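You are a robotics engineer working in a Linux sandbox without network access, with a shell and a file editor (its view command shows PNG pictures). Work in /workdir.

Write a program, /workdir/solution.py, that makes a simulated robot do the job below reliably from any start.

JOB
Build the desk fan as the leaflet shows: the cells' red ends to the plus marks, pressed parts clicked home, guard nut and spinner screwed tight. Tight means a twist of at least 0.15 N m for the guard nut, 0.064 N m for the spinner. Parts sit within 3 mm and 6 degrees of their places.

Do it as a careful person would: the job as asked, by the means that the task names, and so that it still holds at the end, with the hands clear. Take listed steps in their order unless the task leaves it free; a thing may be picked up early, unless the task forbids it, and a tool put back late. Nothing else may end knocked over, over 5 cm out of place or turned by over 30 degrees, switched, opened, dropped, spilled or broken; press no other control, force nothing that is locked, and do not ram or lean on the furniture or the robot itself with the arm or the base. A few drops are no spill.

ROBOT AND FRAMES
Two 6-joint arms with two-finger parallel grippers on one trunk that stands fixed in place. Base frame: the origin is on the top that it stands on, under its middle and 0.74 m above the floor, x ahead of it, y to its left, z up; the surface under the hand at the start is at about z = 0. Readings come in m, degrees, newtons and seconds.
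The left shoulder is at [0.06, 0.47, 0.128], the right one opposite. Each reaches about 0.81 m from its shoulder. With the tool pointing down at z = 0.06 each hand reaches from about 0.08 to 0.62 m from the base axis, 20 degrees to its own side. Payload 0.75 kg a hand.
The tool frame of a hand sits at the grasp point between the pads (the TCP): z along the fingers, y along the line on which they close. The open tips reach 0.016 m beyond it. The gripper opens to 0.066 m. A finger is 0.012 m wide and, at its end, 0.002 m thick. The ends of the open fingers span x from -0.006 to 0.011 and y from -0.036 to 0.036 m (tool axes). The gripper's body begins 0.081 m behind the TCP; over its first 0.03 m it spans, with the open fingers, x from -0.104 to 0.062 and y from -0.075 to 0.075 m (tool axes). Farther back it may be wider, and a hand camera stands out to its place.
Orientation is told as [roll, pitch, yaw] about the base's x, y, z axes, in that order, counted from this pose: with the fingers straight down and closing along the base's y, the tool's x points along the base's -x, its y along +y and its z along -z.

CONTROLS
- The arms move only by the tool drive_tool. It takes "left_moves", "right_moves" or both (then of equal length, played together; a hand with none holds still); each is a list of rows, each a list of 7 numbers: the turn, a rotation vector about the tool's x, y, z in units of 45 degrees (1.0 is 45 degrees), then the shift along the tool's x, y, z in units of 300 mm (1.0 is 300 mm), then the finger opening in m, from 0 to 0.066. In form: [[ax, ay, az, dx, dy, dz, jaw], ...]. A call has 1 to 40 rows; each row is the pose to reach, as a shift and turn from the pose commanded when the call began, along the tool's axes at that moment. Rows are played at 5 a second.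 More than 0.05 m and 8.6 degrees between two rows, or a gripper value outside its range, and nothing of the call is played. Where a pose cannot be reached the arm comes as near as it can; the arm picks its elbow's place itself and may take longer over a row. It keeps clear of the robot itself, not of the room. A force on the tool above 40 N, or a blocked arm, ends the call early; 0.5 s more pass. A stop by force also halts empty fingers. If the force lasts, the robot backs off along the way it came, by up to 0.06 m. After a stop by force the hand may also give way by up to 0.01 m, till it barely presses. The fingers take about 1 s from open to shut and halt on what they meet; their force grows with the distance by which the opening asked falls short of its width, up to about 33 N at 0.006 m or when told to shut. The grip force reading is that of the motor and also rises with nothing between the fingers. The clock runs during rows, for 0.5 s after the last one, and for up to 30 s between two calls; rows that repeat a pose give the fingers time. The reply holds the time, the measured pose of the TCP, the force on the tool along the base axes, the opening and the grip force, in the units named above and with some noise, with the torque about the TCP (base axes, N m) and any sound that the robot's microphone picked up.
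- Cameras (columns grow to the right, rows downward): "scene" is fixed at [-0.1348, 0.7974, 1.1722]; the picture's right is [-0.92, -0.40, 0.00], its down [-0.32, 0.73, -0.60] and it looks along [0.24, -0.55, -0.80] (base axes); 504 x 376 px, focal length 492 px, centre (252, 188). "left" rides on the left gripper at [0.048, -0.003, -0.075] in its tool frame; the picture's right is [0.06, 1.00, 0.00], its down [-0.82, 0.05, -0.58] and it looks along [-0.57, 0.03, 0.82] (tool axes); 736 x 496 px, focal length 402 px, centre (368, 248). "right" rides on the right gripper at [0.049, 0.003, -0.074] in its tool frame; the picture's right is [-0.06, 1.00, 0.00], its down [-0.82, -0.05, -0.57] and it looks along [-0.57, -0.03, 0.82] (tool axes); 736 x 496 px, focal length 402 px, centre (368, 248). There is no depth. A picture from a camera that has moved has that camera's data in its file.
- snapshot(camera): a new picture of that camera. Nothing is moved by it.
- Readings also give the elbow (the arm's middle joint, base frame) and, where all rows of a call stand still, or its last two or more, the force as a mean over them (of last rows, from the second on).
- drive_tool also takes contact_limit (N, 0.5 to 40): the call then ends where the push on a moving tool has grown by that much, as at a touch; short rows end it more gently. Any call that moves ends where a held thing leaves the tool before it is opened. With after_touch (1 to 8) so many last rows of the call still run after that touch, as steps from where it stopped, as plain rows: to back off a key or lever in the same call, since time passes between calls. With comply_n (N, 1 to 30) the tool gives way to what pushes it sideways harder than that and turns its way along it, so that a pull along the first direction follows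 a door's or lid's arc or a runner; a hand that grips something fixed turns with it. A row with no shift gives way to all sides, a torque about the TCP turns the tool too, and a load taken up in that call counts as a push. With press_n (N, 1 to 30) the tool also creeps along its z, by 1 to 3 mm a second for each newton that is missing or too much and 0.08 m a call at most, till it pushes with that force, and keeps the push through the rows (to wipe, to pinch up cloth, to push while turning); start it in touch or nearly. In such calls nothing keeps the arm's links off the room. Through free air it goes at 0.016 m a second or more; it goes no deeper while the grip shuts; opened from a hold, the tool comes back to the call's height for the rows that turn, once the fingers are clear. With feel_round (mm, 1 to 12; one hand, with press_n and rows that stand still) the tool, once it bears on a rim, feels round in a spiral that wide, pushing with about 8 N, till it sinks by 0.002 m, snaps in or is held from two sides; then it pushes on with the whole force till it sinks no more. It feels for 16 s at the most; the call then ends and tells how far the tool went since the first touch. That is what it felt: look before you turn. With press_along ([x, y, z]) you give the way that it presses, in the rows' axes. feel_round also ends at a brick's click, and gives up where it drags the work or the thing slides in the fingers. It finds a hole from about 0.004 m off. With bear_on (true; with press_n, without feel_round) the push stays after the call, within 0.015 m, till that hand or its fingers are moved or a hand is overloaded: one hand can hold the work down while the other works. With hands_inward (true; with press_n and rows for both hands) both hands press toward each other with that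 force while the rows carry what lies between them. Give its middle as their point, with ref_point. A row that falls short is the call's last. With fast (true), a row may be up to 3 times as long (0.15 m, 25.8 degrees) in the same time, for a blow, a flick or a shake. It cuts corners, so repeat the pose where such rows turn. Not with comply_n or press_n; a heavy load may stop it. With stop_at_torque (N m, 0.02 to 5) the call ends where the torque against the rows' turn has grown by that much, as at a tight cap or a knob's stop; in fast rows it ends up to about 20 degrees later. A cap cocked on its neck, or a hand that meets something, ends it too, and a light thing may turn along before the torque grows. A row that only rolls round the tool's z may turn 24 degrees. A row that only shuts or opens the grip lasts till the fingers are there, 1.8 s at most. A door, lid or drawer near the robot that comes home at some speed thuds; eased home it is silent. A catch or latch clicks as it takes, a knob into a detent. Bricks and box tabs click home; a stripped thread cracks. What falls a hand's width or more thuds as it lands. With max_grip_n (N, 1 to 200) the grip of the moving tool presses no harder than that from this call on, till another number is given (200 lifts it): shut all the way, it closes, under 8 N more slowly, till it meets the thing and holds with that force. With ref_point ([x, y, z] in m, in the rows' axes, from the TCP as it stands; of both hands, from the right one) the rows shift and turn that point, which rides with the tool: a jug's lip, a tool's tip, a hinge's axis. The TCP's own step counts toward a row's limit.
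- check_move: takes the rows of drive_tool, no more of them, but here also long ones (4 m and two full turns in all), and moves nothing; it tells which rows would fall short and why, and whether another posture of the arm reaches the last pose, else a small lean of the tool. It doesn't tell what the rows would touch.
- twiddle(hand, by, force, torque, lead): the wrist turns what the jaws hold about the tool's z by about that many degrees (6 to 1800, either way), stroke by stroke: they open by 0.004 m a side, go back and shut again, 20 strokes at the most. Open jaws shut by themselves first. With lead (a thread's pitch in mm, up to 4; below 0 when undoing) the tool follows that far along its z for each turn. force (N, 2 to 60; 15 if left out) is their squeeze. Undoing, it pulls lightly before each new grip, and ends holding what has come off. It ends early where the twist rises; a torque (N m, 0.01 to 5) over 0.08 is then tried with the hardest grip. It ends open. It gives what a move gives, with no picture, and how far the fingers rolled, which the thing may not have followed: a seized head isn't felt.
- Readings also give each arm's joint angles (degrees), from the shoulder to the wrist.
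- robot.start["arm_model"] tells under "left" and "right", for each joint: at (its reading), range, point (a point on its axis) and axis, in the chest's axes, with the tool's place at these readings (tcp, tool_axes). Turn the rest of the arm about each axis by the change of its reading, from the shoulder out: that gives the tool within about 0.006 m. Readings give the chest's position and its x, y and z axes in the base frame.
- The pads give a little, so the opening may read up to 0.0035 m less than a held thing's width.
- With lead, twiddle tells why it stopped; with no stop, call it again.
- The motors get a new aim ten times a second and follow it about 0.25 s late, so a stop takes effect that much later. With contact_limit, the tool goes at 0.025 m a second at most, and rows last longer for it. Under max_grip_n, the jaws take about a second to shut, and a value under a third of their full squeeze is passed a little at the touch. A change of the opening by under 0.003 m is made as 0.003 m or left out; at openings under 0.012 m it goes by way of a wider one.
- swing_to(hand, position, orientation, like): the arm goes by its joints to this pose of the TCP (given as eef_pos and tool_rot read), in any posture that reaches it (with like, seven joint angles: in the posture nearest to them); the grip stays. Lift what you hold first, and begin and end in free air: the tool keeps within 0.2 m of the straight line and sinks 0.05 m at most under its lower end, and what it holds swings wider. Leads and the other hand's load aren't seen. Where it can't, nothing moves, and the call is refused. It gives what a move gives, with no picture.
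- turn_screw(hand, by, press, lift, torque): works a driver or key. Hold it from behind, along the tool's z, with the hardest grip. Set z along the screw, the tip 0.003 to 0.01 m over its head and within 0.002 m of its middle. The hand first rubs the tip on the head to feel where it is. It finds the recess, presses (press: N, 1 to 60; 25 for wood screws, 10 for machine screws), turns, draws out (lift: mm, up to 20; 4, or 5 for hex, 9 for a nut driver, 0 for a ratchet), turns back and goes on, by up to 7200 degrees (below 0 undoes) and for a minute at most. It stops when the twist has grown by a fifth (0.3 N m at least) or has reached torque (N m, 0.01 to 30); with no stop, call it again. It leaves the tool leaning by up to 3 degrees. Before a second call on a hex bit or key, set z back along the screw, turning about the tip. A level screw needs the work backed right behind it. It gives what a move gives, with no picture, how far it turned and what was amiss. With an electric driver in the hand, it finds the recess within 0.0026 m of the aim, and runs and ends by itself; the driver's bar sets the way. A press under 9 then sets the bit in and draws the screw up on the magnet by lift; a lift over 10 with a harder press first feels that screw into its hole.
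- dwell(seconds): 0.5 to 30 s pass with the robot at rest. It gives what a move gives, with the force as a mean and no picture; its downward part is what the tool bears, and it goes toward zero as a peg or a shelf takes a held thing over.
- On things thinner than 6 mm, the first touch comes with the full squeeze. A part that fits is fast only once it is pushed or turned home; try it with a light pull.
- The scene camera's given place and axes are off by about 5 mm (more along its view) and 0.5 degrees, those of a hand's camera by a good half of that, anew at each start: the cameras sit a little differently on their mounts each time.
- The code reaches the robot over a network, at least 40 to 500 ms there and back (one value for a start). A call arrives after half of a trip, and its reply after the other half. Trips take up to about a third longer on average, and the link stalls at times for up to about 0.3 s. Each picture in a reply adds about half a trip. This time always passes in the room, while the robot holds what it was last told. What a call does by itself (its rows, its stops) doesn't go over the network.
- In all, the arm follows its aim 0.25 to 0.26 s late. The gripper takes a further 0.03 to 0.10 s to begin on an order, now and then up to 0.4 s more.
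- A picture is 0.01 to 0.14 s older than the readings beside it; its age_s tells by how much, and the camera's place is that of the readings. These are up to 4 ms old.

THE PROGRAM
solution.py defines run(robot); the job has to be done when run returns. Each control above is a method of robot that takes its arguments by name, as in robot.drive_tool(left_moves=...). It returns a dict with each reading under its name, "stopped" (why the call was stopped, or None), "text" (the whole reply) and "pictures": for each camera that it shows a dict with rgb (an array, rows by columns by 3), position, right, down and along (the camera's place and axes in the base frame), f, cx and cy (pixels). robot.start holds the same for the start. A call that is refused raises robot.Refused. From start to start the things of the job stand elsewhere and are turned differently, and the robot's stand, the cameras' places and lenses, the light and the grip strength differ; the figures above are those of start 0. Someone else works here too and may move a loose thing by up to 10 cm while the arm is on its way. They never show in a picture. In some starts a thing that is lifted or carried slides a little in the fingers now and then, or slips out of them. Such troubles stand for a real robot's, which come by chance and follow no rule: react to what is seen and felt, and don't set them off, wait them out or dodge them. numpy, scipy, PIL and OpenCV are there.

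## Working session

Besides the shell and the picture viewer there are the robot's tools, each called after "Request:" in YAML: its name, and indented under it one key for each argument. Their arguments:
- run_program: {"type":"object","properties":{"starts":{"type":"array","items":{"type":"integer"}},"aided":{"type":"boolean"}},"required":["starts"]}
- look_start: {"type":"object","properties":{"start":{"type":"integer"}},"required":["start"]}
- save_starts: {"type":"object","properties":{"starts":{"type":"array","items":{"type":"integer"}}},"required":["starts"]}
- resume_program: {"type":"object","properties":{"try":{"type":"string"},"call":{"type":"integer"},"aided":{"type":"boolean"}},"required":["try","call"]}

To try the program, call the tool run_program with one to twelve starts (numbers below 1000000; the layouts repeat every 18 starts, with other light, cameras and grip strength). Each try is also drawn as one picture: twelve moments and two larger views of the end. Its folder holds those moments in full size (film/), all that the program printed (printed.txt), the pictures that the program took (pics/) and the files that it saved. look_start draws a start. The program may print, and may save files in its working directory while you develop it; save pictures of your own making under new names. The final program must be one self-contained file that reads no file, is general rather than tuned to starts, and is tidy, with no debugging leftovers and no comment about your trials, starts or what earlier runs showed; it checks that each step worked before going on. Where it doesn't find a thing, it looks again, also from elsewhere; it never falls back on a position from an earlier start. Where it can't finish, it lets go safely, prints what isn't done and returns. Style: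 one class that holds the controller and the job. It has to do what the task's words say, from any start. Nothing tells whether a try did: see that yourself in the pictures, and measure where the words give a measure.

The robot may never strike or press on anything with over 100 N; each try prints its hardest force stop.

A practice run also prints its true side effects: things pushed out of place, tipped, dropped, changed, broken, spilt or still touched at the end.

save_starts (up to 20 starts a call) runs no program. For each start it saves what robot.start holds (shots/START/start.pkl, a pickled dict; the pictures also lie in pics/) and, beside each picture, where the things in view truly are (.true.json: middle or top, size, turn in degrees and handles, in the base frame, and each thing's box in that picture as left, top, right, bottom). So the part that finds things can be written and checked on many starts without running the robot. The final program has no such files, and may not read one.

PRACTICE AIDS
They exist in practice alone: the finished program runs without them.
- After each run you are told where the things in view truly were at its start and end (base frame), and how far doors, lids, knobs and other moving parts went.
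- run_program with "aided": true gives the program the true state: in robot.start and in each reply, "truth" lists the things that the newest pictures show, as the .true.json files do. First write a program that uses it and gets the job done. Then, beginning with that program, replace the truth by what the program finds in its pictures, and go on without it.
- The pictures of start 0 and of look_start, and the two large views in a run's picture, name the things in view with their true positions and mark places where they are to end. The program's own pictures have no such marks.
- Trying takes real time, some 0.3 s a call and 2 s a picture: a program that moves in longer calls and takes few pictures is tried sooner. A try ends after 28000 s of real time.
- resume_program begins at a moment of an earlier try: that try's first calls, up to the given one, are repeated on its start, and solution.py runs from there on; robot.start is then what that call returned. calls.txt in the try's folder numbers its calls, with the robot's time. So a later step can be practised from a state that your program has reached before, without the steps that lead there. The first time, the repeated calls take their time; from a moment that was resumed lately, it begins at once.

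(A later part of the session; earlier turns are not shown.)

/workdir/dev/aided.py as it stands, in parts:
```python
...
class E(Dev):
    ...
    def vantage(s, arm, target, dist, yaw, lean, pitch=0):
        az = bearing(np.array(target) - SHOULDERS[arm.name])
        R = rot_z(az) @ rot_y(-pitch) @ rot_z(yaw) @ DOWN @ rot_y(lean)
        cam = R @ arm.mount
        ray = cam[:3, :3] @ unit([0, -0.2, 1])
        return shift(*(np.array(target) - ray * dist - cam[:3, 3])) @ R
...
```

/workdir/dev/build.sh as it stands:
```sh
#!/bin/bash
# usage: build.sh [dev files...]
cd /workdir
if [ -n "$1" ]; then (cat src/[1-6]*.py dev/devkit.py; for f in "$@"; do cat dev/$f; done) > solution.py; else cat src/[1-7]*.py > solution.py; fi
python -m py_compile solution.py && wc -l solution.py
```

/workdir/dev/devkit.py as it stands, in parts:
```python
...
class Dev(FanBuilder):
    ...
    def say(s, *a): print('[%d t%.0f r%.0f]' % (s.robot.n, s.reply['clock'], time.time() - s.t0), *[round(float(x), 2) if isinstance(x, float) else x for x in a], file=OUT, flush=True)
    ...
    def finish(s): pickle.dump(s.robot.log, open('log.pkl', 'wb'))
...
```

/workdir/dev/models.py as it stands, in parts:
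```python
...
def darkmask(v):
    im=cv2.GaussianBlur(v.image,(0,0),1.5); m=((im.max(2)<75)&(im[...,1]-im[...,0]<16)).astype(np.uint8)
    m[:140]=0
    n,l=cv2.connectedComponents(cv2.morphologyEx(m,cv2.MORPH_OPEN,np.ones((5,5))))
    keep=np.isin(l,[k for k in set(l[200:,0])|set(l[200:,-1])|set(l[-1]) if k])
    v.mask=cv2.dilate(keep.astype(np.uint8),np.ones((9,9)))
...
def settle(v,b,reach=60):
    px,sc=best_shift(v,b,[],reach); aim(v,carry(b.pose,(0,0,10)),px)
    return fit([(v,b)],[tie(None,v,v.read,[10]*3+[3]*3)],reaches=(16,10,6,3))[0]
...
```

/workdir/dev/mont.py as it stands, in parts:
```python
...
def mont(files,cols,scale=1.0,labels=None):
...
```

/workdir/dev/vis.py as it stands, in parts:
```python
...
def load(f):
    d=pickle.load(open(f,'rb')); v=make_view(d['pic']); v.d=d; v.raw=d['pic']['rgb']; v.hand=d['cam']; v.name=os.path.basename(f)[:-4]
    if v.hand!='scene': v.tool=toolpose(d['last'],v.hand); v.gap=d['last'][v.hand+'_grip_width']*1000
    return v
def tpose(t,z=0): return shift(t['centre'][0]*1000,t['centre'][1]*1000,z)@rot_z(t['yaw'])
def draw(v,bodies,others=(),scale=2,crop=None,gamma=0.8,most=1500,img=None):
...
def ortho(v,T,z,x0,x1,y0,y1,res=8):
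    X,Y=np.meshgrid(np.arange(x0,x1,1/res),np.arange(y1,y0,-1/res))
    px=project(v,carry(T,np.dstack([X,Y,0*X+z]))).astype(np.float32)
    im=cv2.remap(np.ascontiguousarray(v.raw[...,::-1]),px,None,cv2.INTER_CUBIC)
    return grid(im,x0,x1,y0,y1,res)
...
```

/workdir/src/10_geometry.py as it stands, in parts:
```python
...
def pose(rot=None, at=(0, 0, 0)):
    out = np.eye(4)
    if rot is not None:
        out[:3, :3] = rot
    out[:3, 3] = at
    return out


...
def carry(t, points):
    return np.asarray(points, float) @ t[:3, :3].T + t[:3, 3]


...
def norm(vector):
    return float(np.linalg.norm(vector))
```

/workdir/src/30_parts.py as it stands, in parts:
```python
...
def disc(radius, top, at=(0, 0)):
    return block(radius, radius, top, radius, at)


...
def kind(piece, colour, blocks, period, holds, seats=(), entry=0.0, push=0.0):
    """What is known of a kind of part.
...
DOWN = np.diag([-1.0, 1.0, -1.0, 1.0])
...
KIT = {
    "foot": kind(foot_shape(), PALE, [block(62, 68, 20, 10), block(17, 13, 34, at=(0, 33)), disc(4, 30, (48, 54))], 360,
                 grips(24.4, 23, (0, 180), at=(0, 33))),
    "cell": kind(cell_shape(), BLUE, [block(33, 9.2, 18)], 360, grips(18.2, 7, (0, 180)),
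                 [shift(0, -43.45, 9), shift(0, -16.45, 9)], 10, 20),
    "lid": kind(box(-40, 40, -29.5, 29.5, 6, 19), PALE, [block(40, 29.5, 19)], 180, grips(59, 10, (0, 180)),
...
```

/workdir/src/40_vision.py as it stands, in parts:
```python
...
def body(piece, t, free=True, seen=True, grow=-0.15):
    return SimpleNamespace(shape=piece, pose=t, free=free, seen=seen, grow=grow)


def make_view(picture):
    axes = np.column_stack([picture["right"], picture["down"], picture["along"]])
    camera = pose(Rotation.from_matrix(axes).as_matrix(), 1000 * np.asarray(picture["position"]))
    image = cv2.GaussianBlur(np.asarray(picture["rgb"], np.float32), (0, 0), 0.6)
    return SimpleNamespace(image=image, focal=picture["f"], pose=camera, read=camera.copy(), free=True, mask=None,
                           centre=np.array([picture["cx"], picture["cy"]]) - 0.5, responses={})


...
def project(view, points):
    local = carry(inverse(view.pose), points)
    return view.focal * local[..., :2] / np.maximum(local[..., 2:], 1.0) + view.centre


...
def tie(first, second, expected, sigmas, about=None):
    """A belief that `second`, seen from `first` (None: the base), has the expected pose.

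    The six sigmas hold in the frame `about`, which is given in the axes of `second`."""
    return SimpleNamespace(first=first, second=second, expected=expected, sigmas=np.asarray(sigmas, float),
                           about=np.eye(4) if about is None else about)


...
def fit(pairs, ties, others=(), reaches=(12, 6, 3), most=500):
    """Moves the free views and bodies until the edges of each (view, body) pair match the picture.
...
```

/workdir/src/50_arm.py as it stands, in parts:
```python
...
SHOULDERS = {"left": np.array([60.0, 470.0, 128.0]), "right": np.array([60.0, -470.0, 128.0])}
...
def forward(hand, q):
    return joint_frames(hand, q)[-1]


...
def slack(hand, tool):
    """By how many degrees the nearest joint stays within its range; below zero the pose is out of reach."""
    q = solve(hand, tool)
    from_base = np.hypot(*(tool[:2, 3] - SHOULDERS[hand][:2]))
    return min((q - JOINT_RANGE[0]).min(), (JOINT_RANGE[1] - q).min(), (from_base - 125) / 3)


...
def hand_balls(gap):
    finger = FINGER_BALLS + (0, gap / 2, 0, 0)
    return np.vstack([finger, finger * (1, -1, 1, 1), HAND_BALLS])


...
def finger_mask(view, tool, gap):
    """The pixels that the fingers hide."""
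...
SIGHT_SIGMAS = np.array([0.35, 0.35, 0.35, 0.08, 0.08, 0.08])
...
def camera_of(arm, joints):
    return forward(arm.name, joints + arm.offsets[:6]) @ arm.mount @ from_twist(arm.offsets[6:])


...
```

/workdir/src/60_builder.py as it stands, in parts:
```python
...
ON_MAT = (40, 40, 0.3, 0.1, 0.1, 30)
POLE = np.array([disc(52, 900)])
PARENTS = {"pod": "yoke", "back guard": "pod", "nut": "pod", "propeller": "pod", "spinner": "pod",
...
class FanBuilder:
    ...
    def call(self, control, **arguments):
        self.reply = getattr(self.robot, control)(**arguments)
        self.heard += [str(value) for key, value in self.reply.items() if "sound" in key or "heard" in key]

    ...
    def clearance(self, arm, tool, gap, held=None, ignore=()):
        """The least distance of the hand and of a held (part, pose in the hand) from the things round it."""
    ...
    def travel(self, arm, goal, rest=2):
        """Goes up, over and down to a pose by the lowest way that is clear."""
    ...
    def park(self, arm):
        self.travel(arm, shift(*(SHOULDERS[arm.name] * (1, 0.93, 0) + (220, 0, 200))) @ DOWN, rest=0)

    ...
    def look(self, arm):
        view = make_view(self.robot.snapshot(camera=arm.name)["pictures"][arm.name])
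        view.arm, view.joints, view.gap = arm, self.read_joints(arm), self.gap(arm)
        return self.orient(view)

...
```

Request:
resume_program:
  try: "014_start2"
  call: 322
  aided: true

```text
start 2: the program ran to its end; ended at 569 s after 48 calls; force stops 0; side effects: df nut is still touched; picture: runs/015_start2/film.png
truly, at the start (base frame, m): weighted foot middle [0.243, 0.025, 0.017], turned 66.0 degrees; back guard middle [0.415, 0.205, 0.022], turned -90.0 degrees; three-blade propeller middle [0.542, 0.433, 0.01], turned 103.0 degrees; front guard middle [0.398, -0.169, 0.021], turned -87.0 degrees; long cell middle [0.21, 0.385, 0.009], turned 10.0 degrees; long cell middle [0.341, 0.364, 0.009], turned 178.0 degrees; battery lid middle [0.125, 0.17, 0.009], turned 4.0 degrees; speed knob middle [0.445, 0.352, 0.007], turned -139.0 degrees; yoke middle [0.426, 0.071, 0.029], turned 157.0 degrees; motor pod middle [0.338, -0.326, 0.044], turned 0.0 degrees; guard nut middle [0.392, -0.402, 0.006], turned 171.0 degrees; spinner middle [0.529, -0.3, 0.008], turned 127.0 degrees; centre cap middle [0.523, -0.403, 0.005], turned 89.0 degrees; long cell rest middle [0.275, 0.155, 0.004], turned -90.0 degrees; desk fan leaflet middle [0.589, 0.02, 0.133], turned -90.0 degrees; yoke rest middle [0.275, -0.115, 0.006], turned -90.0 degrees
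truly, at the end (base frame, m): weighted foot middle [0.23, 0.041, 0.017], turned 162.0 degrees; back guard middle [0.219, 0.01, 0.114], turned 162.0 degrees; three-blade propeller middle [0.542, 0.433, 0.01], turned 103.0 degrees; front guard middle [0.398, -0.169, 0.021], turned -87.0 degrees; long cell middle [0.21, 0.385, 0.009], turned 10.0 degrees; long cell middle [0.341, 0.364, 0.009], turned 178.0 degrees; battery lid middle [0.125, 0.17, 0.009], turned 4.0 degrees; speed knob middle [0.445, 0.352, 0.007], turned -139.0 degrees; yoke middle [0.219, 0.01, 0.05], turned 162.0 degrees; motor pod middle [0.219, 0.01, 0.092], turned -18.0 degrees; guard nut middle [0.219, 0.01, 0.101], turned -142.0 degrees; spinner middle [0.529, -0.3, 0.008], turned 127.0 degrees; rim clip middle [0.2, -0.215, 0.007], turned -107.0 degrees; centre cap middle [0.523, -0.403, 0.005], turned 89.0 degrees; yoke rest middle [0.275, -0.115, 0.006], turned -90.0 degrees; long cell rest middle [0.275, 0.155, 0.004], turned -90.0 degrees
```

```bash
cd /workdir; cut -c1-300 runs/015_start2/dev.txt | sed "s/('back guard.*'nut'/nut/" | grep -v "^left\|^right\|^chest" | sed 's/ F .*//' | tail -75
```

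```text
[4 t515 r5] shut tool [ 0.42 -2.96  5.43] e [ 0.25 -1.66 -0.15  0.15 -0.03  0.16] roll -139.6 M -0.01
[5 t518 r10] turn tool [-1.29  2.78  5.58] e [-0.32 -1.63 -0.18 -0.02 -0.45  0.31] roll 30.3 M 0.04
[5 t518 r10] checkpoint near
[6 t519 r12] turn tool [-1.22  2.61  5.48] e [-0.28 -1.62 -0.21 -0.08 -0.4   0.47] roll 34.1 M 0.05
[7 t521 r15] turn tool [-1.23  2.6   5.58] e [-0.29 -1.65 -0.15 -0.05 -0.47  0.35] roll 38.2 M 0.06
[8 t522 r17] turn tool [-1.14  2.35  5.6 ] e [-0.22 -1.69 -0.08 -0.15 -0.52  0.64] roll 41.9 M 0.05
[9 t524 r19] turn tool [-1.06  2.04  5.19] e [-0.21 -1.74 -0.07 -0.1  -0.5   0.55] roll 46.0 M 0.13
[10 t524 r20]   truth foot [0.217, 0.046, 0.017] 179.0 [nut, [0.4, 33.0, 101.0], 103.0)]
[11 t525 r22] turn tool [-1.04  2.36  5.09] e [-0.24 -1.7  -0.15 -0.1  -0.42  0.42] roll 50.2 M 0.05
[12 t526 r24] turn tool [-0.94  2.41  5.  ] e [-0.22 -1.73 -0.12 -0.17 -0.41  0.55] roll 54.0 M 0.06
[13 t528 r26] turn tool [-0.77  2.69  4.91] e [-0.2  -1.69 -0.2  -0.28 -0.28  0.38] roll 58.2 M 0.05
[14 t529 r28] turn tool [-0.7   2.72  4.91] e [-0.21 -1.76 -0.08 -0.27 -0.4   0.48] roll 62.1 M 0.04
[15 t529 r29]   truth foot [0.217, 0.046, 0.017] 179.0 [nut, [0.4, 33.0, 101.0], 87.0)]
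[16 t531 r32] turn tool [-0.66  2.63  4.92] e [-0.18 -1.75 -0.11 -0.31 -0.35  0.51] roll 66.1 M 0.09
[17 t532 r34] turn tool [-0.59  2.44  4.92] e [-0.16 -1.73 -0.13 -0.32 -0.3   0.54] roll 70.0 M 0.09
[18 t534 r36] turn tool [-0.62  1.46  5.1 ] e [-0.1  -1.75 -0.07 -0.19 -0.39  0.29] roll 74.3 M 0.07
[19 t535 r38] turn tool [-0.61  1.36  4.9 ] e [-0.1  -1.8  -0.02 -0.16 -0.43  0.69] roll 77.9 M 0.02
[20 t535 r39]   truth foot [0.218, 0.044, 0.017] 180.0 [nut, [1.0, 33.0, 101.0], 70.0)]
[21 t537 r43] turn tool [-0.5   1.38  4.89] e [-0.11 -1.79 -0.03 -0.14 -0.39  0.57] roll 82.0 M 0.07
[22 t538 r45] turn tool [-0.4   1.43  4.9 ] e [-0.09 -1.79 -0.04 -0.2  -0.36  0.71] roll 85.9 M 0.16
[23 t539 r47] turn tool [-0.28  1.47  4.91] e [-0.08 -1.78 -0.06 -0.25 -0.3   0.83] roll 89.7 M 0.19
[24 t541 r48] turn tool [-0.17  1.51  5.01] e [-0.07 -1.74 -0.09 -0.29 -0.24  1.15] roll 93.4 M 0.21
[25 t541 r49]   truth foot [0.218, 0.044, 0.017] 179.0 [nut, [0.4, 33.0, 101.0], 55.0)]
[26 t542 r52] turn tool [-0.14  1.74  4.91] e [-0.08 -1.8  -0.03 -0.31 -0.31  0.94] roll 97.6 M 0.19
[27 t544 r54] turn tool [-0.06  2.14  4.9 ] e [-0.17 -1.77 -0.06 -0.21 -0.24  0.94] roll 101.6 M 0.15
[28 t545 r56] turn tool [-0.11  1.92  4.9 ] e [-0.14 -1.78 -0.05 -0.22 -0.27  1.27] roll 105.3 M 0.29
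[29 t546 r58] turn tool [0.01 1.94 4.89] e [-0.16 -1.75 -0.1  -0.19 -0.18  1.35] roll 109.2 M 0.23
[30 t546 r59]   truth foot [0.223, 0.044, 0.017] 170.0 [nut, [0.2, 33.5, 101.0], 49.0)]
[31 t548 r61] turn tool [0.03 1.84 4.89] e [-0.15 -1.78 -0.05 -0.17 -0.24  1.25] roll 113.3 M 0.24
[32 t550 r62] turn tool [0.15 1.87 4.89] e [-0.15 -1.73 -0.15 -0.19 -0.09  1.06] roll 117.5 M 0.24
[33 t551 r64] turn tool [0.3  1.7  4.88] e [-0.14 -1.77 -0.07 -0.16 -0.14  1.26] roll 121.3 M 0.32
[34 t552 r66] turn tool [0.55 1.56 4.88] e [-0.14 -1.83  0.03 -0.13 -0.18  1.86] roll 124.7 M 0.38
[35 t552 r67]   truth foot [0.229, 0.042, 0.017] 158.0 [nut, [-0.5, 33.2, 101.0], 45.0)]
[36 t554 r70] undo tool [0.52 1.65 4.88] e [-0.15 -1.83  0.02 -0.12 -0.18  0.25] roll 124.8 M 0.08
[37 t555 r72] undo tool [0.43 1.62 4.88] e [-0.15 -1.8  -0.03 -0.13 -0.15 -1.05] roll 124.6 M -0.26
[38 t557 r74] undo tool [0.47 1.54 4.88] e [-0.13 -1.76 -0.09 -0.15 -0.07 -1.23] roll 123.3 M -0.35
[39 t558 r75] undo tool [0.47 1.52 4.87] e [-0.15 -1.77 -0.08 -0.09 -0.08 -1.56] roll 122.1 M -0.37
[40 t559 r77] undo tool [0.35 1.61 4.88] e [-0.12 -1.74 -0.12 -0.18 -0.08 -1.12] roll 120.2 M -0.3
[41 t561 r79] undo tool [0.34 1.59 4.87] e [-0.15 -1.74 -0.13 -0.12 -0.06 -1.15] roll 118.7 M -0.32
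[42 t562 r81] undo tool [-0.68  0.36  5.08] e [-0.02 -1.65 -0.24 -0.08 -0.22 -0.43] roll 116.5 M -0.13
[43 t564 r83] undo tool [-0.4  -1.01  5.14] e [ 0.   -1.7  -0.14  0.22 -0.25 -0.73] roll 115.3 M -0.16
[44 t565 r84] undo tool [-0.39 -1.27  5.06] e [ 0.1  -1.7  -0.16  0.06 -0.22 -0.92] roll 114.0 M -0.27
[45 t566 r86] undo tool [-0.37 -1.26  5.06] e [ 0.11 -1.64 -0.26  0.04 -0.11 -0.81] roll 112.4 M -0.25
[46 t568 r88] undo tool [-0.42 -1.18  5.06] e [ 0.09 -1.68 -0.19  0.06 -0.2  -0.73] roll 110.8 M -0.23
[47 t569 r90] undo tool [-0.49 -1.2   5.05] e [ 0.1  -1.6  -0.33  0.03 -0.07 -0.52] roll 109.1 M -0.16
[48 t569 r91]   truth foot [0.23, 0.041, 0.017] 162.0 [nut, [0.9, 32.9, 101.0], 56.0)]
```

```bash
cd /workdir
ls runs/003_start4/ | grep -i "prop.*png" | tr '\n' ' '; python - <<'E'
import cv2,numpy as np,sys,glob
sys.path.insert(0,'dev'); from mont import mont
fs=sorted(glob.glob('runs/003_start4/*prop*.png'))
ims=[]
for f in fs:
    im=cv2.imread(f); b,g,r=[im[...,k].astype(float)+12 for k in range(3)]
    m=(np.log(b/r)>.3)&(np.abs(np.log(b/g)-.03)<.17)&(g>80)
    m=cv2.morphologyEx(m.astype(np.uint8),cv2.MORPH_OPEN,np.ones((5,5)))
    n,l,st,c=cv2.connectedComponentsWithStats(m); k=1+st[1:,4].argmax(); x,y=c[k].astype(int)
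    x0=np.clip(x-170,0,736-340); y0=np.clip(y-130,0,496-260); ims.append(im[y0:y0+260,x0:x0+340])
cv2.imwrite('dev/m1.png',mont(ims[:9],3,1.3,[f[-6:-4] for f in fs]))
E
```

```text
three_blade_propeller_0.png three_blade_propeller_1.png three_blade_propeller_2.png three_blade_propeller_3.png three_blade_propeller_4.png three_blade_propeller_5.png three_blade_propeller_6.png three_blade_propeller_7.png three_blade_propeller_8.png 
```

View /workdir/dev/m1.png

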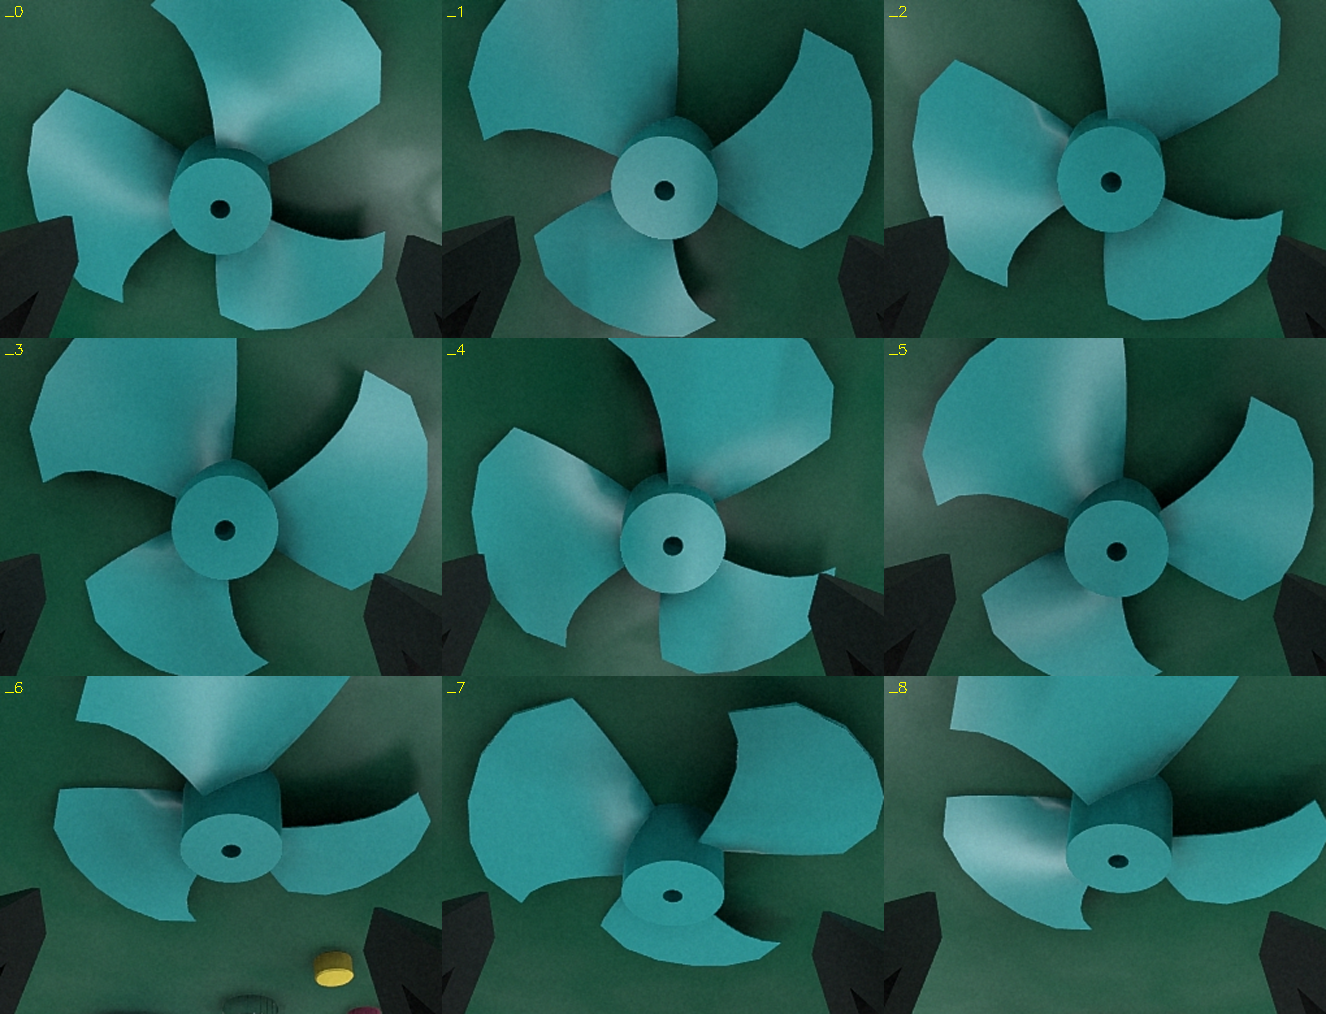

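```bash
cd /workdir; cat dev/pfit.py dev/vis.py; sed -n 1,30p dev/models.py; cat dev/mont.py
```

```text
from vis import *
from scipy.spatial import cKDTree
def all_rows(sh,eye): return np.vstack([sh.edges,limb_samples(sh.limbs,eye)])
def feat(r): 
    return np.c_[r[:,:3],4*(r[:,6:9]+r[:,9:12]),4*np.abs(r[:,3:6]),3*np.abs(r[:,6:9]-r[:,9:12]),10*r[:,13]]
def pfit(pairs,ties,P,names,others=lambda v:[],reaches=(4,3,2,2),most=900,sig=1.0,extra=None,verbose=True):
    """bodies have .make(P)->shape. names: params to fit."""
    nodes=[n for p in pairs for n in p]+[n for t in ties for n in(t.first,t.second) if n is not None]
    free=list({id(n):n for n in nodes if n.free}.values())
    slot={id(n):slice(6*k,6*k+6) for k,n in enumerate(free)}; N=6*len(free); P0=dict(P)
    bodies=list({id(b):b for _,b in pairs}.values())
    for reach in reaches:
        makers={b.make for b in bodies}
        base={m:m(P) for m in makers}
        pert={m:[m({**P,n:P[n]+0.1}) for n in names] for m in makers}
        for b in bodies: b.shape=base[b.make]
        found=[]
        for v,b in pairs:
            s=measure(v,b,[bb for vv,bb in pairs if vv is v]+others(v),reach,most)
            if s is None: continue
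            eye=carry(inverse(b.pose),v.pose[:3,3]); r0=all_rows(b.shape,eye)[s.index]; s.D=np.zeros((len(names),len(r0),3))
            for k,sh in enumerate(pert[b.make]):
                if sh.edges.shape==b.shape.edges.shape and np.array_equal(sh.edges,b.shape.edges) and np.array_equal(sh.limbs,b.shape.limbs): continue
                r1=all_rows(sh,eye); j=cKDTree(feat(r1)).query(feat(r0))[1]
                d=r1[j,:3]-r0[:,:3]; t=unit(r0[:,3:6]+r1[j,3:6]*np.sign((r0[:,3:6]*r1[j,3:6]).sum(1))[:,None]); d-=t*(d*t).sum(1)[:,None]
                d[np.linalg.norm(d,axis=1)>0.35]=0
                s.D[k]=d/0.1
            found.append(s)
        for blur in np.maximum(reach*np.array([.6,.45,.3,.25,.2]),0.6):
            M=1e-4*np.eye(N+len(names)); V=np.zeros(N+len(names))
            for s in found:
                g,w=misfit(s,blur); sc=np.sqrt(w)/(1+1.5*blur); jb,jc=sensitivities(s)
                cols=[];idx=[]
                for node,j in((s.body,jb),(s.view,jc)):
                    if id(node) in slot: cols.append(j); idx+=list(range(slot[id(node)].start,slot[id(node)].stop))
                cols.append(np.einsum('kni,ni->nk',s.D,jb[:,:3])); idx+=list(range(N,N+len(names)))
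                J=np.hstack(cols)*sc[:,None]; M[np.ix_(idx,idx)]+=J.T@J; V[idx]+=J.T@(g*sc)
            for t in ties:
                between=(t.second.pose if t.first is None else inverse(t.first.pose)@t.second.pose)@t.about
                g=-twist_of(inverse(t.expected@t.about)@between)/t.sigmas; cols=[];idx=[]
                for node,j in((t.second,adjoint(inverse(t.about))),(t.first,-adjoint(inverse(between)))):
                    if id(node) in slot: cols.append(j/t.sigmas[:,None]); idx+=list(range(slot[id(node)].start,slot[id(node)].stop))
                if cols: J=np.hstack(cols); M[np.ix_(idx,idx)]+=J.T@J; V[idx]+=J.T@g
            for k,n in enumerate(names): M[N+k,N+k]+=1/sig**2; V[N+k]+=(P0[n]-P[n])/sig**2
            d=np.linalg.solve(M,V)
            for n in free: n.pose=n.pose@from_twist(d[slot[id(n)]])
            for k,n in enumerate(names): P[n]+=d[N+k]
            for s in found: s.points=s.points+np.einsum('kni,k->ni',s.D,d[N:])
    for b in bodies: b.shape=b.make(P)
    C=np.sqrt(np.diag(np.linalg.inv(M)))[N:]
    if verbose:
        print(', '.join(f'{n}={P[n]:.2f}'+(f'(±{c:.1f})' if c>0.15 else '') for n,c in zip(names,C)))
        print('share',np.round([quality(s).share for s in found],2),'rms',np.round(np.sqrt(np.mean(np.concatenate([misfit(s,1)[0][misfit(s,1)[1]>.3]**2 for s in found]))),2))
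    return found
def mbody(make,P,t,free=True):
    b=body(make(P),t,free); b.make=make; return b
def nominal_mount(start,h):
    return inverse(toolpose(start,h))@make_view(start['pictures'][h]).read
import sys,pickle,glob,os,time
sys.path.insert(0,'/workdir/dev')
from mont import mont
for _f in sorted(glob.glob('/workdir/src/[1-5]*.py')): exec(compile(open(_f).read(),_f,'exec'))
np.set_printoptions(suppress=True,linewidth=200,precision=2)
TD=np.diag([-1.,1,-1,1])
def toolpose(r,h): return pose(Rotation.from_euler('xyz',r[h+'_tool_rot'],degrees=True).as_matrix(),1000*np.array(r[h+'_eef_pos']))@TD
def load(f):
    d=pickle.load(open(f,'rb')); v=make_view(d['pic']); v.d=d; v.raw=d['pic']['rgb']; v.hand=d['cam']; v.name=os.path.basename(f)[:-4]
    if v.hand!='scene': v.tool=toolpose(d['last'],v.hand); v.gap=d['last'][v.hand+'_grip_width']*1000
    return v
def tpose(t,z=0): return shift(t['centre'][0]*1000,t['centre'][1]*1000,z)@rot_z(t['yaw'])
def draw(v,bodies,others=(),scale=2,crop=None,gamma=0.8,most=1500,img=None):
    im=(255*((v.raw if img is None else img)[...,::-1]/255.)**gamma).astype(np.uint8)
    S=[measure(v,b,list(bodies)+list(others),3,most) for b in bodies]
    S=[s for s in S if s is not None]
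    if crop=='auto' and S:
        P=np.vstack([s.pixels for s in S]); lo=np.maximum(P.min(0)-12,0).astype(int); hi=(P.max(0)+12).astype(int); crop=(lo[0],lo[1],hi[0],hi[1])
    if crop is None or crop=='auto': crop=(0,0,im.shape[1],im.shape[0])
    im=im[crop[1]:crop[3],crop[0]:crop[2]]
    if scale>20: scale=scale/max(im.shape[:2])
    im=cv2.resize(im,None,fx=scale,fy=scale,interpolation=cv2.INTER_CUBIC)
    for s in S:
        g,w=misfit(s,1.0)
        for p,ww in zip(s.pixels,w):
            q=((p-crop[:2]+0.5)*scale-0.5)*16
            cv2.circle(im,(int(q[0]),int(q[1])),14,(255,0,255) if ww>0.3 else (0,220,255),-1,cv2.LINE_AA,4)
    return im
def aim(v,point,px):
    """turn the camera about the wrist-ish centre so that point shifts by px"""
    a=unit(carry(inverse(v.pose),point)); b=unit(np.r_[(project(v,point)+px-v.centre)/v.focal,1])
    v.pose=v.pose@spin(np.degrees(np.cross(b,a)))
def ortho(v,T,z,x0,x1,y0,y1,res=8):
    X,Y=np.meshgrid(np.arange(x0,x1,1/res),np.arange(y1,y0,-1/res))
    px=project(v,carry(T,np.dstack([X,Y,0*X+z]))).astype(np.float32)
    im=cv2.remap(np.ascontiguousarray(v.raw[...,::-1]),px,None,cv2.INTER_CUBIC)
    return grid(im,x0,x1,y0,y1,res)
def grid(im,x0,x1,y0,y1,res):
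    im=(255*(im/255.)**0.85).astype(np.uint8); o=im.copy()
    for x in range(int(np.ceil(x0/10))*10,int(x1)+1,10):
        c=int(round((x-x0)*res)); cv2.line(o,(c,0),(c,9999),(0,255,255),1); cv2.putText(im,str(x),(c+2,12),0,0.4,(0,0,255)); cv2.putText(o,str(x),(c+2,12),0,0.4,(0,0,255))
    for y in range(int(np.ceil(y0/10))*10,int(y1)+1,10):
        c=int(round((y1-y)*res)); cv2.line(o,(0,c),(9999,c),(0,255,255),1); cv2.putText(im,str(y),(2,c-2),0,0.4,(0,0,255)); cv2.putText(o,str(y),(2,c-2),0,0.4,(0,0,255))
    return cv2.addWeighted(im,0.65,o,0.35,0)
from pfit import *
def rr(a,b,r,z,n=6):
    return [(sx*(a-r+r*np.cos(t)),sy*(b-r+r*np.sin(t)),z) for sx in(1,-1) for sy in(1,-1) for t in np.linspace(0,np.pi/2,n)]
def fingers(gap):
    out=[]
    for s in(1,-1):
        y=lambda a,b:sorted((s*(gap/2+a),s*(gap/2+b)))
        out.append(solid(rectangle(-5,5,*y(0,1.8),16)+rectangle(-26,17.5,*y(5.9,27),-44),DARK))
        out.append(solid(rectangle(-26,17,*y(5,26),-33)+rectangle(-28,28,*y(5,26),-44)+rectangle(-28,28,*y(5,26),-75),DARK,seen=False))
    return shape(*out)
CAM={('4','left'):(44,-3,-74),('4','right'):(44,3,-74)}
def darkmask(v):
    im=cv2.GaussianBlur(v.image,(0,0),1.5); m=((im.max(2)<75)&(im[...,1]-im[...,0]<16)).astype(np.uint8)
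    m[:140]=0
    n,l=cv2.connectedComponents(cv2.morphologyEx(m,cv2.MORPH_OPEN,np.ones((5,5))))
    keep=np.isin(l,[k for k in set(l[200:,0])|set(l[200:,-1])|set(l[-1]) if k])
    v.mask=cv2.dilate(keep.astype(np.uint8),np.ones((9,9)))
PF=dict(top=18,r=12,bx=38,by0=-57.3,by1=-2.7,fl=3,sy=34,sx=16.2,sw=12.2,st=34,ix=11.2,iy=7.2,ch=1.2,px=48,py=54,pr=3,pz=30,cr=4.3,cz=21,mx0=2,mx1=21,my=7,cy=14,cc=-30,nx0=-20,nx1=-9,ny=1)
def foot(P):
    p=SimpleNamespace(**P)
    plate=solid(rr(62,68,p.r,0)+rr(62,68,p.r,p.top),hides=False)
    walls=[box(*b,0,p.top,seen=False) for b in((-62,-p.bx,-58,58),(p.bx,62,-58,58),(-52,52,-68,p.by0),(-52,52,p.by1,68))]
    marks=[outline(rectangle(a,b,p.cc+s*p.cy-w,p.cc+s*p.cy+w,p.fl)) for s in(1,-1) for a,b,w in((p.mx0,p.mx1,p.my),(p.nx0,p.nx1,p.ny))]
    sock=shape(box(-p.sx,p.sx,-p.sw,p.sw,p.top,p.st,hides=False),opening(-p.ix,p.ix,-p.iy,p.iy,p.st-p.ch,90,50),
        *[box(*b,p.top,p.st-1,seen=False) for b in((-p.sx,-p.ix,-p.sw,p.sw),(p.ix,p.sx,-p.sw,p.sw),(-p.sx,p.sx,-p.sw,-p.iy),(-p.sx,p.sx,p.iy,p.sw))])
    pin=lathe([(0,p.top),(p.cr,p.top),(p.cr,p.cz),(p.pr,p.cz),(p.pr,p.pz),(0,p.pz)],ANY)
    return shape(plate,*walls,opening(-p.bx,p.bx,p.by0,p.by1,p.top),*marks,placed(sock,shift(0,p.sy)),placed(pin,shift(p.px,p.py)))
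def settle(v,b,reach=60):
    px,sc=best_shift(v,b,[],reach); aim(v,carry(b.pose,(0,0,10)),px)
    return fit([(v,b)],[tie(None,v,v.read,[10]*3+[3]*3)],reaches=(16,10,6,3))[0]
import sys,cv2,numpy as np
def mont(files,cols,scale=1.0,labels=None):
    ims=[cv2.imread(f) if isinstance(f,str) else f for f in files]
    ims=[cv2.resize(i,None,fx=scale,fy=scale,interpolation=cv2.INTER_AREA if scale<1 else cv2.INTER_CUBIC) for i in ims]
    h=max(i.shape[0] for i in ims); w=max(i.shape[1] for i in ims)
    rows=(len(ims)+cols-1)//cols
    M=np.zeros((rows*h,cols*w,3),np.uint8)
    for k,i in enumerate(ims):
        r,c=divmod(k,cols); M[r*h:r*h+i.shape[0],c*w:c*w+i.shape[1]]=i
        if labels: cv2.putText(M,str(labels[k]),(c*w+4,r*h+16),cv2.FONT_HERSHEY_SIMPLEX,0.5,(0,255,255),1)
    return M
if __name__=='__main__':
    out,cols,scale=sys.argv[1],int(sys.argv[2]),float(sys.argv[3])
    fs=sys.argv[4:]
    cv2.imwrite(out,mont(fs,cols,scale,['/'.join(f.split('/')[-3:]) for f in fs]))
```

```bash
cd /workdir/dev; cat > t13.py <<'E'
from models import *
V=[load(f) for f in sorted(glob.glob('../runs/003_start4/*prop*.pkl'))]
t=[t for t in V[0].d['truth'] if 'prop' in t['name']][0]; T=tpose(t); print(t)
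ims=[]
for v in V:
    darkmask(v); b=body(KIT['propeller'].shape,T,free=False)
    q=settle(v,b,90); print(q)
    ims.append(ortho(v,T,9,-62,62,-62,62,3.5))
cv2.imwrite('m1.png',mont(ims[:6],3))
pickle.dump([v.pose for v in V],open('prop_views.pkl','wb'))
E
python t13.py
```

```text
Traceback (most recent call last):
  File "/workdir/dev/t13.py", line 3, in <module>
    t=[t for t in V[0].d['truth'] if 'prop' in t['name']][0]; T=tpose(t); print(t)
                  ~~~~~~^^^^^^^^^
KeyError: 'truth'
```

View /workdir/dev/m1.png

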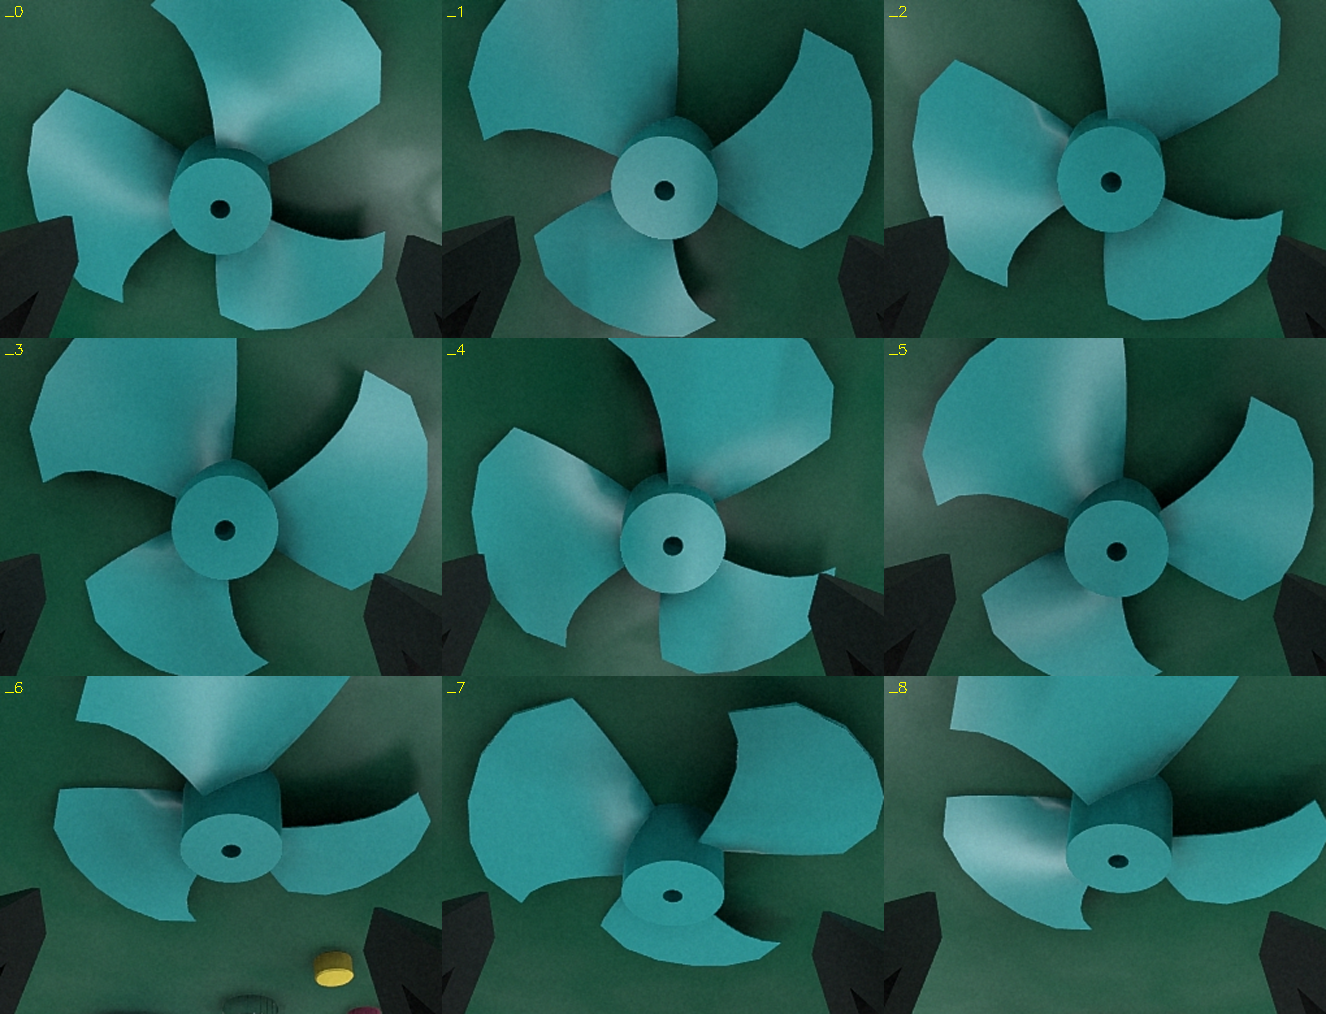

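```bash
cd /workdir; cat > dev/e4.py <<'E'
def run(robot):
    s = E(robot, '009_start2/cp_survey')
    try:
        for arm in s.arms:
            for p in s.parts:
                if (p.pose[1, 3] > 0) != (arm.name == 'left'): continue
                s.tag = 'm_' + p.name.replace(' ', ''); big = p.kind.blocks[:, 2].max(); d = 125 + big * .6
                c = carry(p.pose, (0, 0, p.kind.height / 2)); n = 0
                for yaw, lean, pitch in ((0, 0, 0), (100, 0, 0), (-100, 0, 0), (150, 0, 30), (-150, -20, 10), (60, -20, 15), (-60, -25, 0), (0, 20, 10), (0, -25, 0), (90, 0, 20)):
                    goal = s.vantage(arm, c, d, yaw, lean, pitch)
                    if slack(arm.name, goal) > 0 and s.clearance(arm, goal, 66) > 12 and carry(goal, hand_balls(66)[:, :3])[:, 2].min() > 15 and n < 7:
                        s.travel(arm, goal); s.look(arm); n += 1
                s.say(p.name, n)
            s.park(arm)
    finally: s.finish()
E
dev/build.sh aided.py e4.py
```

```text
1322 solution.py
```

Request:
resume_program:
  try: "009_start2"
  call: 44
  aided: true

```text
start 2: the program crashed; ended at 277 s after 57 calls; force stops 0; side effects: none; picture: runs/016_start2/film.png
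truly, at the start (base frame, m): weighted foot middle [0.243, 0.025, 0.017], turned 66.0 degrees; back guard middle [0.415, 0.205, 0.022], turned -90.0 degrees; three-blade propeller middle [0.542, 0.433, 0.01], turned 103.0 degrees; front guard middle [0.398, -0.169, 0.021], turned -87.0 degrees; long cell middle [0.21, 0.385, 0.009], turned 10.0 degrees; long cell middle [0.341, 0.364, 0.009], turned 178.0 degrees; battery lid middle [0.125, 0.17, 0.009], turned 4.0 degrees; speed knob middle [0.445, 0.352, 0.007], turned -139.0 degrees; yoke middle [0.426, 0.071, 0.029], turned 157.0 degrees; motor pod middle [0.338, -0.326, 0.044], turned 0.0 degrees; guard nut middle [0.392, -0.402, 0.006], turned 171.0 degrees; spinner middle [0.529, -0.3, 0.008], turned 127.0 degrees; centre cap middle [0.523, -0.403, 0.005], turned 89.0 degrees; long cell rest middle [0.275, 0.155, 0.004], turned -90.0 degrees; desk fan leaflet middle [0.589, 0.02, 0.133], turned -90.0 degrees; yoke rest middle [0.275, -0.115, 0.006], turned -90.0 degrees
truly, at the end (base frame, m): weighted foot middle [0.243, 0.025, 0.017], turned 66.0 degrees; back guard middle [0.415, 0.205, 0.022], turned -90.0 degrees; three-blade propeller middle [0.542, 0.433, 0.01], turned 103.0 degrees; front guard middle [0.398, -0.169, 0.021], turned -87.0 degrees; long cell middle [0.21, 0.385, 0.009], turned 10.0 degrees; long cell middle [0.341, 0.364, 0.009], turned 178.0 degrees; battery lid middle [0.125, 0.17, 0.009], turned 4.0 degrees; speed knob middle [0.445, 0.352, 0.007], turned -139.0 degrees; yoke middle [0.426, 0.071, 0.029], turned 157.0 degrees; motor pod middle [0.338, -0.326, 0.044], turned 0.0 degrees; guard nut middle [0.392, -0.402, 0.006], turned 171.0 degrees; spinner middle [0.529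, -0.3, 0.008], turned 127.0 degrees; rim clip middle [0.269, -0.21, 0.007], turned -166.0 degrees; centre cap middle [0.523, -0.403, 0.005], turned 89.0 degrees; scent pad middle [0.31, 0.53, 0.005], turned -90.0 degrees; speed wheel middle [0.31, 0.6, 0.006], turned -90.0 degrees
Traceback (most recent call last):
  File "solution.py", line 1319, in run
    s.travel(arm, goal); s.look(arm); n += 1
    ~~~~~~~~^^^^^^^^^^^
  File "solution.py", line 959, in travel
    self.take_command(arm)
    ~~~~~~~~~~~~~~~~~^^^^^
  File "solution.py", line 881, in take_command
    self.call("swing_to", hand=arm.name, position=(read[:3, 3] / 1000).tolist(),
    ~~~~~~~~~^^^^^^^^^^^^^^^^^^^^^^^^^^^^^^^^^^^^^^^^^^^^^^^^^^^^^^^^^^^^^^^^^^^
  File "solution.py", line 840, in call
    self.reply = getattr(self.robot, control)(**arguments)
                 ~~~~~~~~~~~~~~~~~~~~~~~~~~~~^^^^^^^^^^^^^
  File "solution.py", line 1153, in f
    r = getattr(s._r, name)(**kw)
Refused: it found no way there; nothing moved
```

```bash
cd /workdir; cut -c1-200 runs/016_start2/dev.txt; head -22 runs/009_start2/dev.txt | cut -c1-200
```

```text
[16 t149 r24] foot 7
[32 t202 r47] back guard 7
[48 t256 r73] propeller 7
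   #55 drive_tool {'left hand out of reach, approached as far as the arm can': "row 21 (row 21: the arm would meet the robot's body; short by 0.0 m and 3.0 degrees)"}
[44 t97 r77] left [-0.76 -0.16  0.31  1.53 -0.74 -3.56  1.11  0.11  1.81  0.09 -0.17  0.04] 2.04
[44 t97 r77] right [-1.06 -0.28  0.02  2.35  1.15 -0.42  0.14  3.58  2.58  0.07 -0.2   0.22] 2.04
[44 t97 r77] foot [ 0.75  1.33 -0.18 -0.04  0.01 -0.24]
[44 t97 r77] back guard [ 0.22 -0.03 -0.06  0.04 -0.01 -0.34]
[44 t97 r77] front guard [-0.17 -1.74  0.17  0.05 -0.04 -0.08]
[44 t97 r77] checkpoint survey
[46 t109 r83] pick far foot share 1.00 outline 1.00 n 500 [ 0.01  0.18 -0.01]
[48 t111 r85] pick near foot share 0.96 outline 0.94 n 500 [-0.07 -0.28  0.02]
[57 t122 r91] gap 24.1 32.8 miss [ 0.42  0.5   0.85 -0.22 -0.1   0.33] moved [ 0.1  -0.27  0.7   0.   -0.    0.01]
[59 t124 r93] held 0.91 397 [-0.16 -0.13 -0.05  0.12 -0.06  0.05] gap 24.1 [0.5, 1.9, -15.0]
[69 t139 r105] set foot share 0.98 outline 0.96 n 500 [ 0.3  -0.25  0.01]
[69 t139 r105] checkpoint foot
[69 t139 r105] --- yoke left 41.6
[72 t150 r110] pick far yoke share 0.94 outline 0.95 n 308 [ 1.03  0.72 -0.64]
[74 t152 r112] pick near yoke share 0.88 outline 0.88 n 353 [ 0.4   0.21 -0.03]
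[79 t158 r116] gap 20.6 33.3 miss [ 0.02 -0.31 -0.76 -0.1   0.02  0.26] moved [ 0.12  0.28  0.91 -0.    0.1  -0.1 ]
[81 t160 r118] held 0.76 331 [-0.35 -0.05 -2.71  0.01 -0.09  0.11] gap 20.6 [1.3, -1.2, -7.4]
[83 t164 r122]   held 0.80 331 [-0.49  0.04  2.6  -0.01  0.21 -0.12]
[83 t164 r122]   fan foot 1.00/350 [-0.46  0.46  0.    0.    0.    0.09]
[90 t173 r132]   held 0.76 331 [ 0.01  0.05 -0.01  0.05 -0.   -0.06]
[90 t173 r132]   fan foot 1.00/350 [-0.02 -0.32  0.    0.    0.   -0.03]
[93 t177 r135] lined up off [ 0.43  0.12 17.54] [-0.07  0.04  0.05] F [18.3 -0.  -1. ] gap 20.6
```

```bash
cd /workdir
python - <<'E'
p='src/60_builder.py'; s=open(p).read()
s=s.replace('''        self.call("swing_to", hand=arm.name, position=(read[:3, 3] / 1000).tolist(),
                  orientation=Rotation.from_matrix((read @ DOWN)[:3, :3]).as_euler("xyz", degrees=True).tolist())
        arm.aim, arm.adrift = read, False
''','''        angles = Rotation.from_matrix((read @ DOWN)[:3, :3]).as_euler("xyz", degrees=True)
        try:
            self.call("swing_to", hand=arm.name, position=(read[:3, 3] / 1000).tolist(), orientation=angles.tolist())
        except self.robot.Refused:
            return
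        arm.aim, arm.adrift = read, False
''')
s=s.replace("POLE = np.array([disc(52, 900)])","POLE = np.array([disc(52, 900)] + [disc(r, top, at[:2]) for at in SHOULDERS.values() for r, top in ((105, 30), (80, 190))])")
open(p,'w').write(s)
E
sed -i "s/if (p.pose\[1, 3\] > 0) != (arm.name == 'left'): continue/if (p.pose[1, 3] > 0) != (arm.name == 'left') or p.name in ('foot', 'back guard', 'propeller') or p.pose[0, 3] < 220 and p.name == 'cell': continue/" dev/e4.py; dev/build.sh aided.py e4.py
```

```text
1325 solution.py
```

Request:
resume_program:
  try: "009_start2"
  call: 44
  aided: true

```text
start 2: the program ran to its end; ended at 619 s after 169 calls; force stops 0; side effects: none; picture: runs/017_start2/film.png
truly, at the start (base frame, m): weighted foot middle [0.243, 0.025, 0.017], turned 66.0 degrees; back guard middle [0.415, 0.205, 0.022], turned -90.0 degrees; three-blade propeller middle [0.542, 0.433, 0.01], turned 103.0 degrees; front guard middle [0.398, -0.169, 0.021], turned -87.0 degrees; long cell middle [0.21, 0.385, 0.009], turned 10.0 degrees; long cell middle [0.341, 0.364, 0.009], turned 178.0 degrees; battery lid middle [0.125, 0.17, 0.009], turned 4.0 degrees; speed knob middle [0.445, 0.352, 0.007], turned -139.0 degrees; yoke middle [0.426, 0.071, 0.029], turned 157.0 degrees; motor pod middle [0.338, -0.326, 0.044], turned 0.0 degrees; guard nut middle [0.392, -0.402, 0.006], turned 171.0 degrees; spinner middle [0.529, -0.3, 0.008], turned 127.0 degrees; centre cap middle [0.523, -0.403, 0.005], turned 89.0 degrees; long cell rest middle [0.275, 0.155, 0.004], turned -90.0 degrees; desk fan leaflet middle [0.589, 0.02, 0.133], turned -90.0 degrees; yoke rest middle [0.275, -0.115, 0.006], turned -90.0 degrees
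truly, at the end (base frame, m): weighted foot middle [0.243, 0.025, 0.017], turned 66.0 degrees; back guard middle [0.415, 0.205, 0.022], turned -90.0 degrees; three-blade propeller middle [0.542, 0.433, 0.01], turned 103.0 degrees; front guard middle [0.398, -0.169, 0.021], turned -87.0 degrees; long cell middle [0.21, 0.385, 0.009], turned 10.0 degrees; long cell middle [0.341, 0.364, 0.009], turned 178.0 degrees; battery lid middle [0.125, 0.17, 0.009], turned 4.0 degrees; speed knob middle [0.445, 0.352, 0.007], turned -139.0 degrees; yoke middle [0.426, 0.071, 0.029], turned 157.0 degrees; motor pod middle [0.338, -0.326, 0.044], turned 0.0 degrees; guard nut middle [0.392, -0.402, 0.006], turned 171.0 degrees; spinner middle [0.529, -0.3, 0.008], turned 127.0 degrees; centre cap middle [0.523, -0.403, 0.005], turned 89.0 degrees; scent pad middle [0.31, 0.53, 0.005], turned -90.0 degrees; scent cap middle [0.365, 0.565, 0.007], turned -90.0 degrees; speed wheel middle [0.31, 0.6, 0.006], turned -90.0 degrees
```

```bash
cd /workdir; cut -c1-200 runs/017_start2/dev.txt
```

```text
[18 t151 r32] cell 7
[35 t208 r62] lid 7
[50 t256 r90] knob 7
[58 t280 r104] yoke 4
[74 t333 r139] front guard 7
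[91 t389 r174] pod 7
[106 t429 r201] nut 7
[122 t478 r229] spinner 7
[138 t530 r253] cap 7
[153 t574 r276] clip 7
[168 t616 r298] clip 7
```

```bash
cd /workdir; cat > dev/nv.py <<'E'
from pfit import *
TRUE = {'weighted foot':'foot','long cell':'cell','battery lid':'lid','speed knob':'knob','yoke':'yoke','motor pod':'pod','back guard':'back guard','guard nut':'nut','three-blade propeller':'propeller','spinner':'spinner','front guard':'front guard','rim clip':'clip','centre cap':'cap'}
def nload(f, arms=None):
    d=pickle.load(open(f,'rb')); v=make_view(d['pic']); v.d=d; v.raw=d['pic']['rgb']; v.name=os.path.basename(f)[:-4]
    v.arm=arms[d['arm']['name']] if arms else SimpleNamespace(**d['arm']); v.joints=d['joints']; v.gap=d['gap']; return reorient(v)
def reorient(v):
    a=v.arm; v.tool,v.read=forward(a.name,v.joints+a.offsets[:6]),camera_of(a,v.joints); v.pose=v.read.copy(); v.mask=finger_mask(v,v.tool,v.gap); v.sigmas=2*SIGHT_SIGMAS
    return v
def files(run,pat='*'): return sorted(glob.glob(f'/workdir/runs/{run}*/[0-9][0-9][0-9]_{pat}.pkl'))
def nearest(v,name):
    return min([p for p in v.d['parts'] if p[0]==name],key=lambda p:norm(project(v,p[2][:3,3])-(368,170)))[2]
E
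cat > dev/t13.py <<'E'
from nv import *
ims=[]
for nm in sys.argv[1:]:
    fs=files('01[67]','?_m_'+nm.replace(' ',''))
    for f in (fs[0],fs[3],fs[-1]):
        v=nload(f); T=nearest(v,nm); b=body(KIT[nm].shape,T); fit([(v,b)],[tie(None,b,T,(9,9,.3,.1,.1,9)),tie(None,v,v.read,v.sigmas)])
        P=project(v,carry(b.pose,(0,0,KIT[nm].height/2))); r=int(max(KIT[nm].blocks[:,2].max(),KIT[nm].height/2)*3.4+6)
        ims.append(draw(v,[b],scale=220,crop=(max(int(P[0])-r,0),max(int(P[1])-r,0),int(P[0])+r,int(P[1])+r),most=60))
cv2.imwrite('m1.png',mont(ims,6))
E
cd dev; python t13.py cell lid knob nut spinner cap clip yoke && echo ok
```

```text
ok
```

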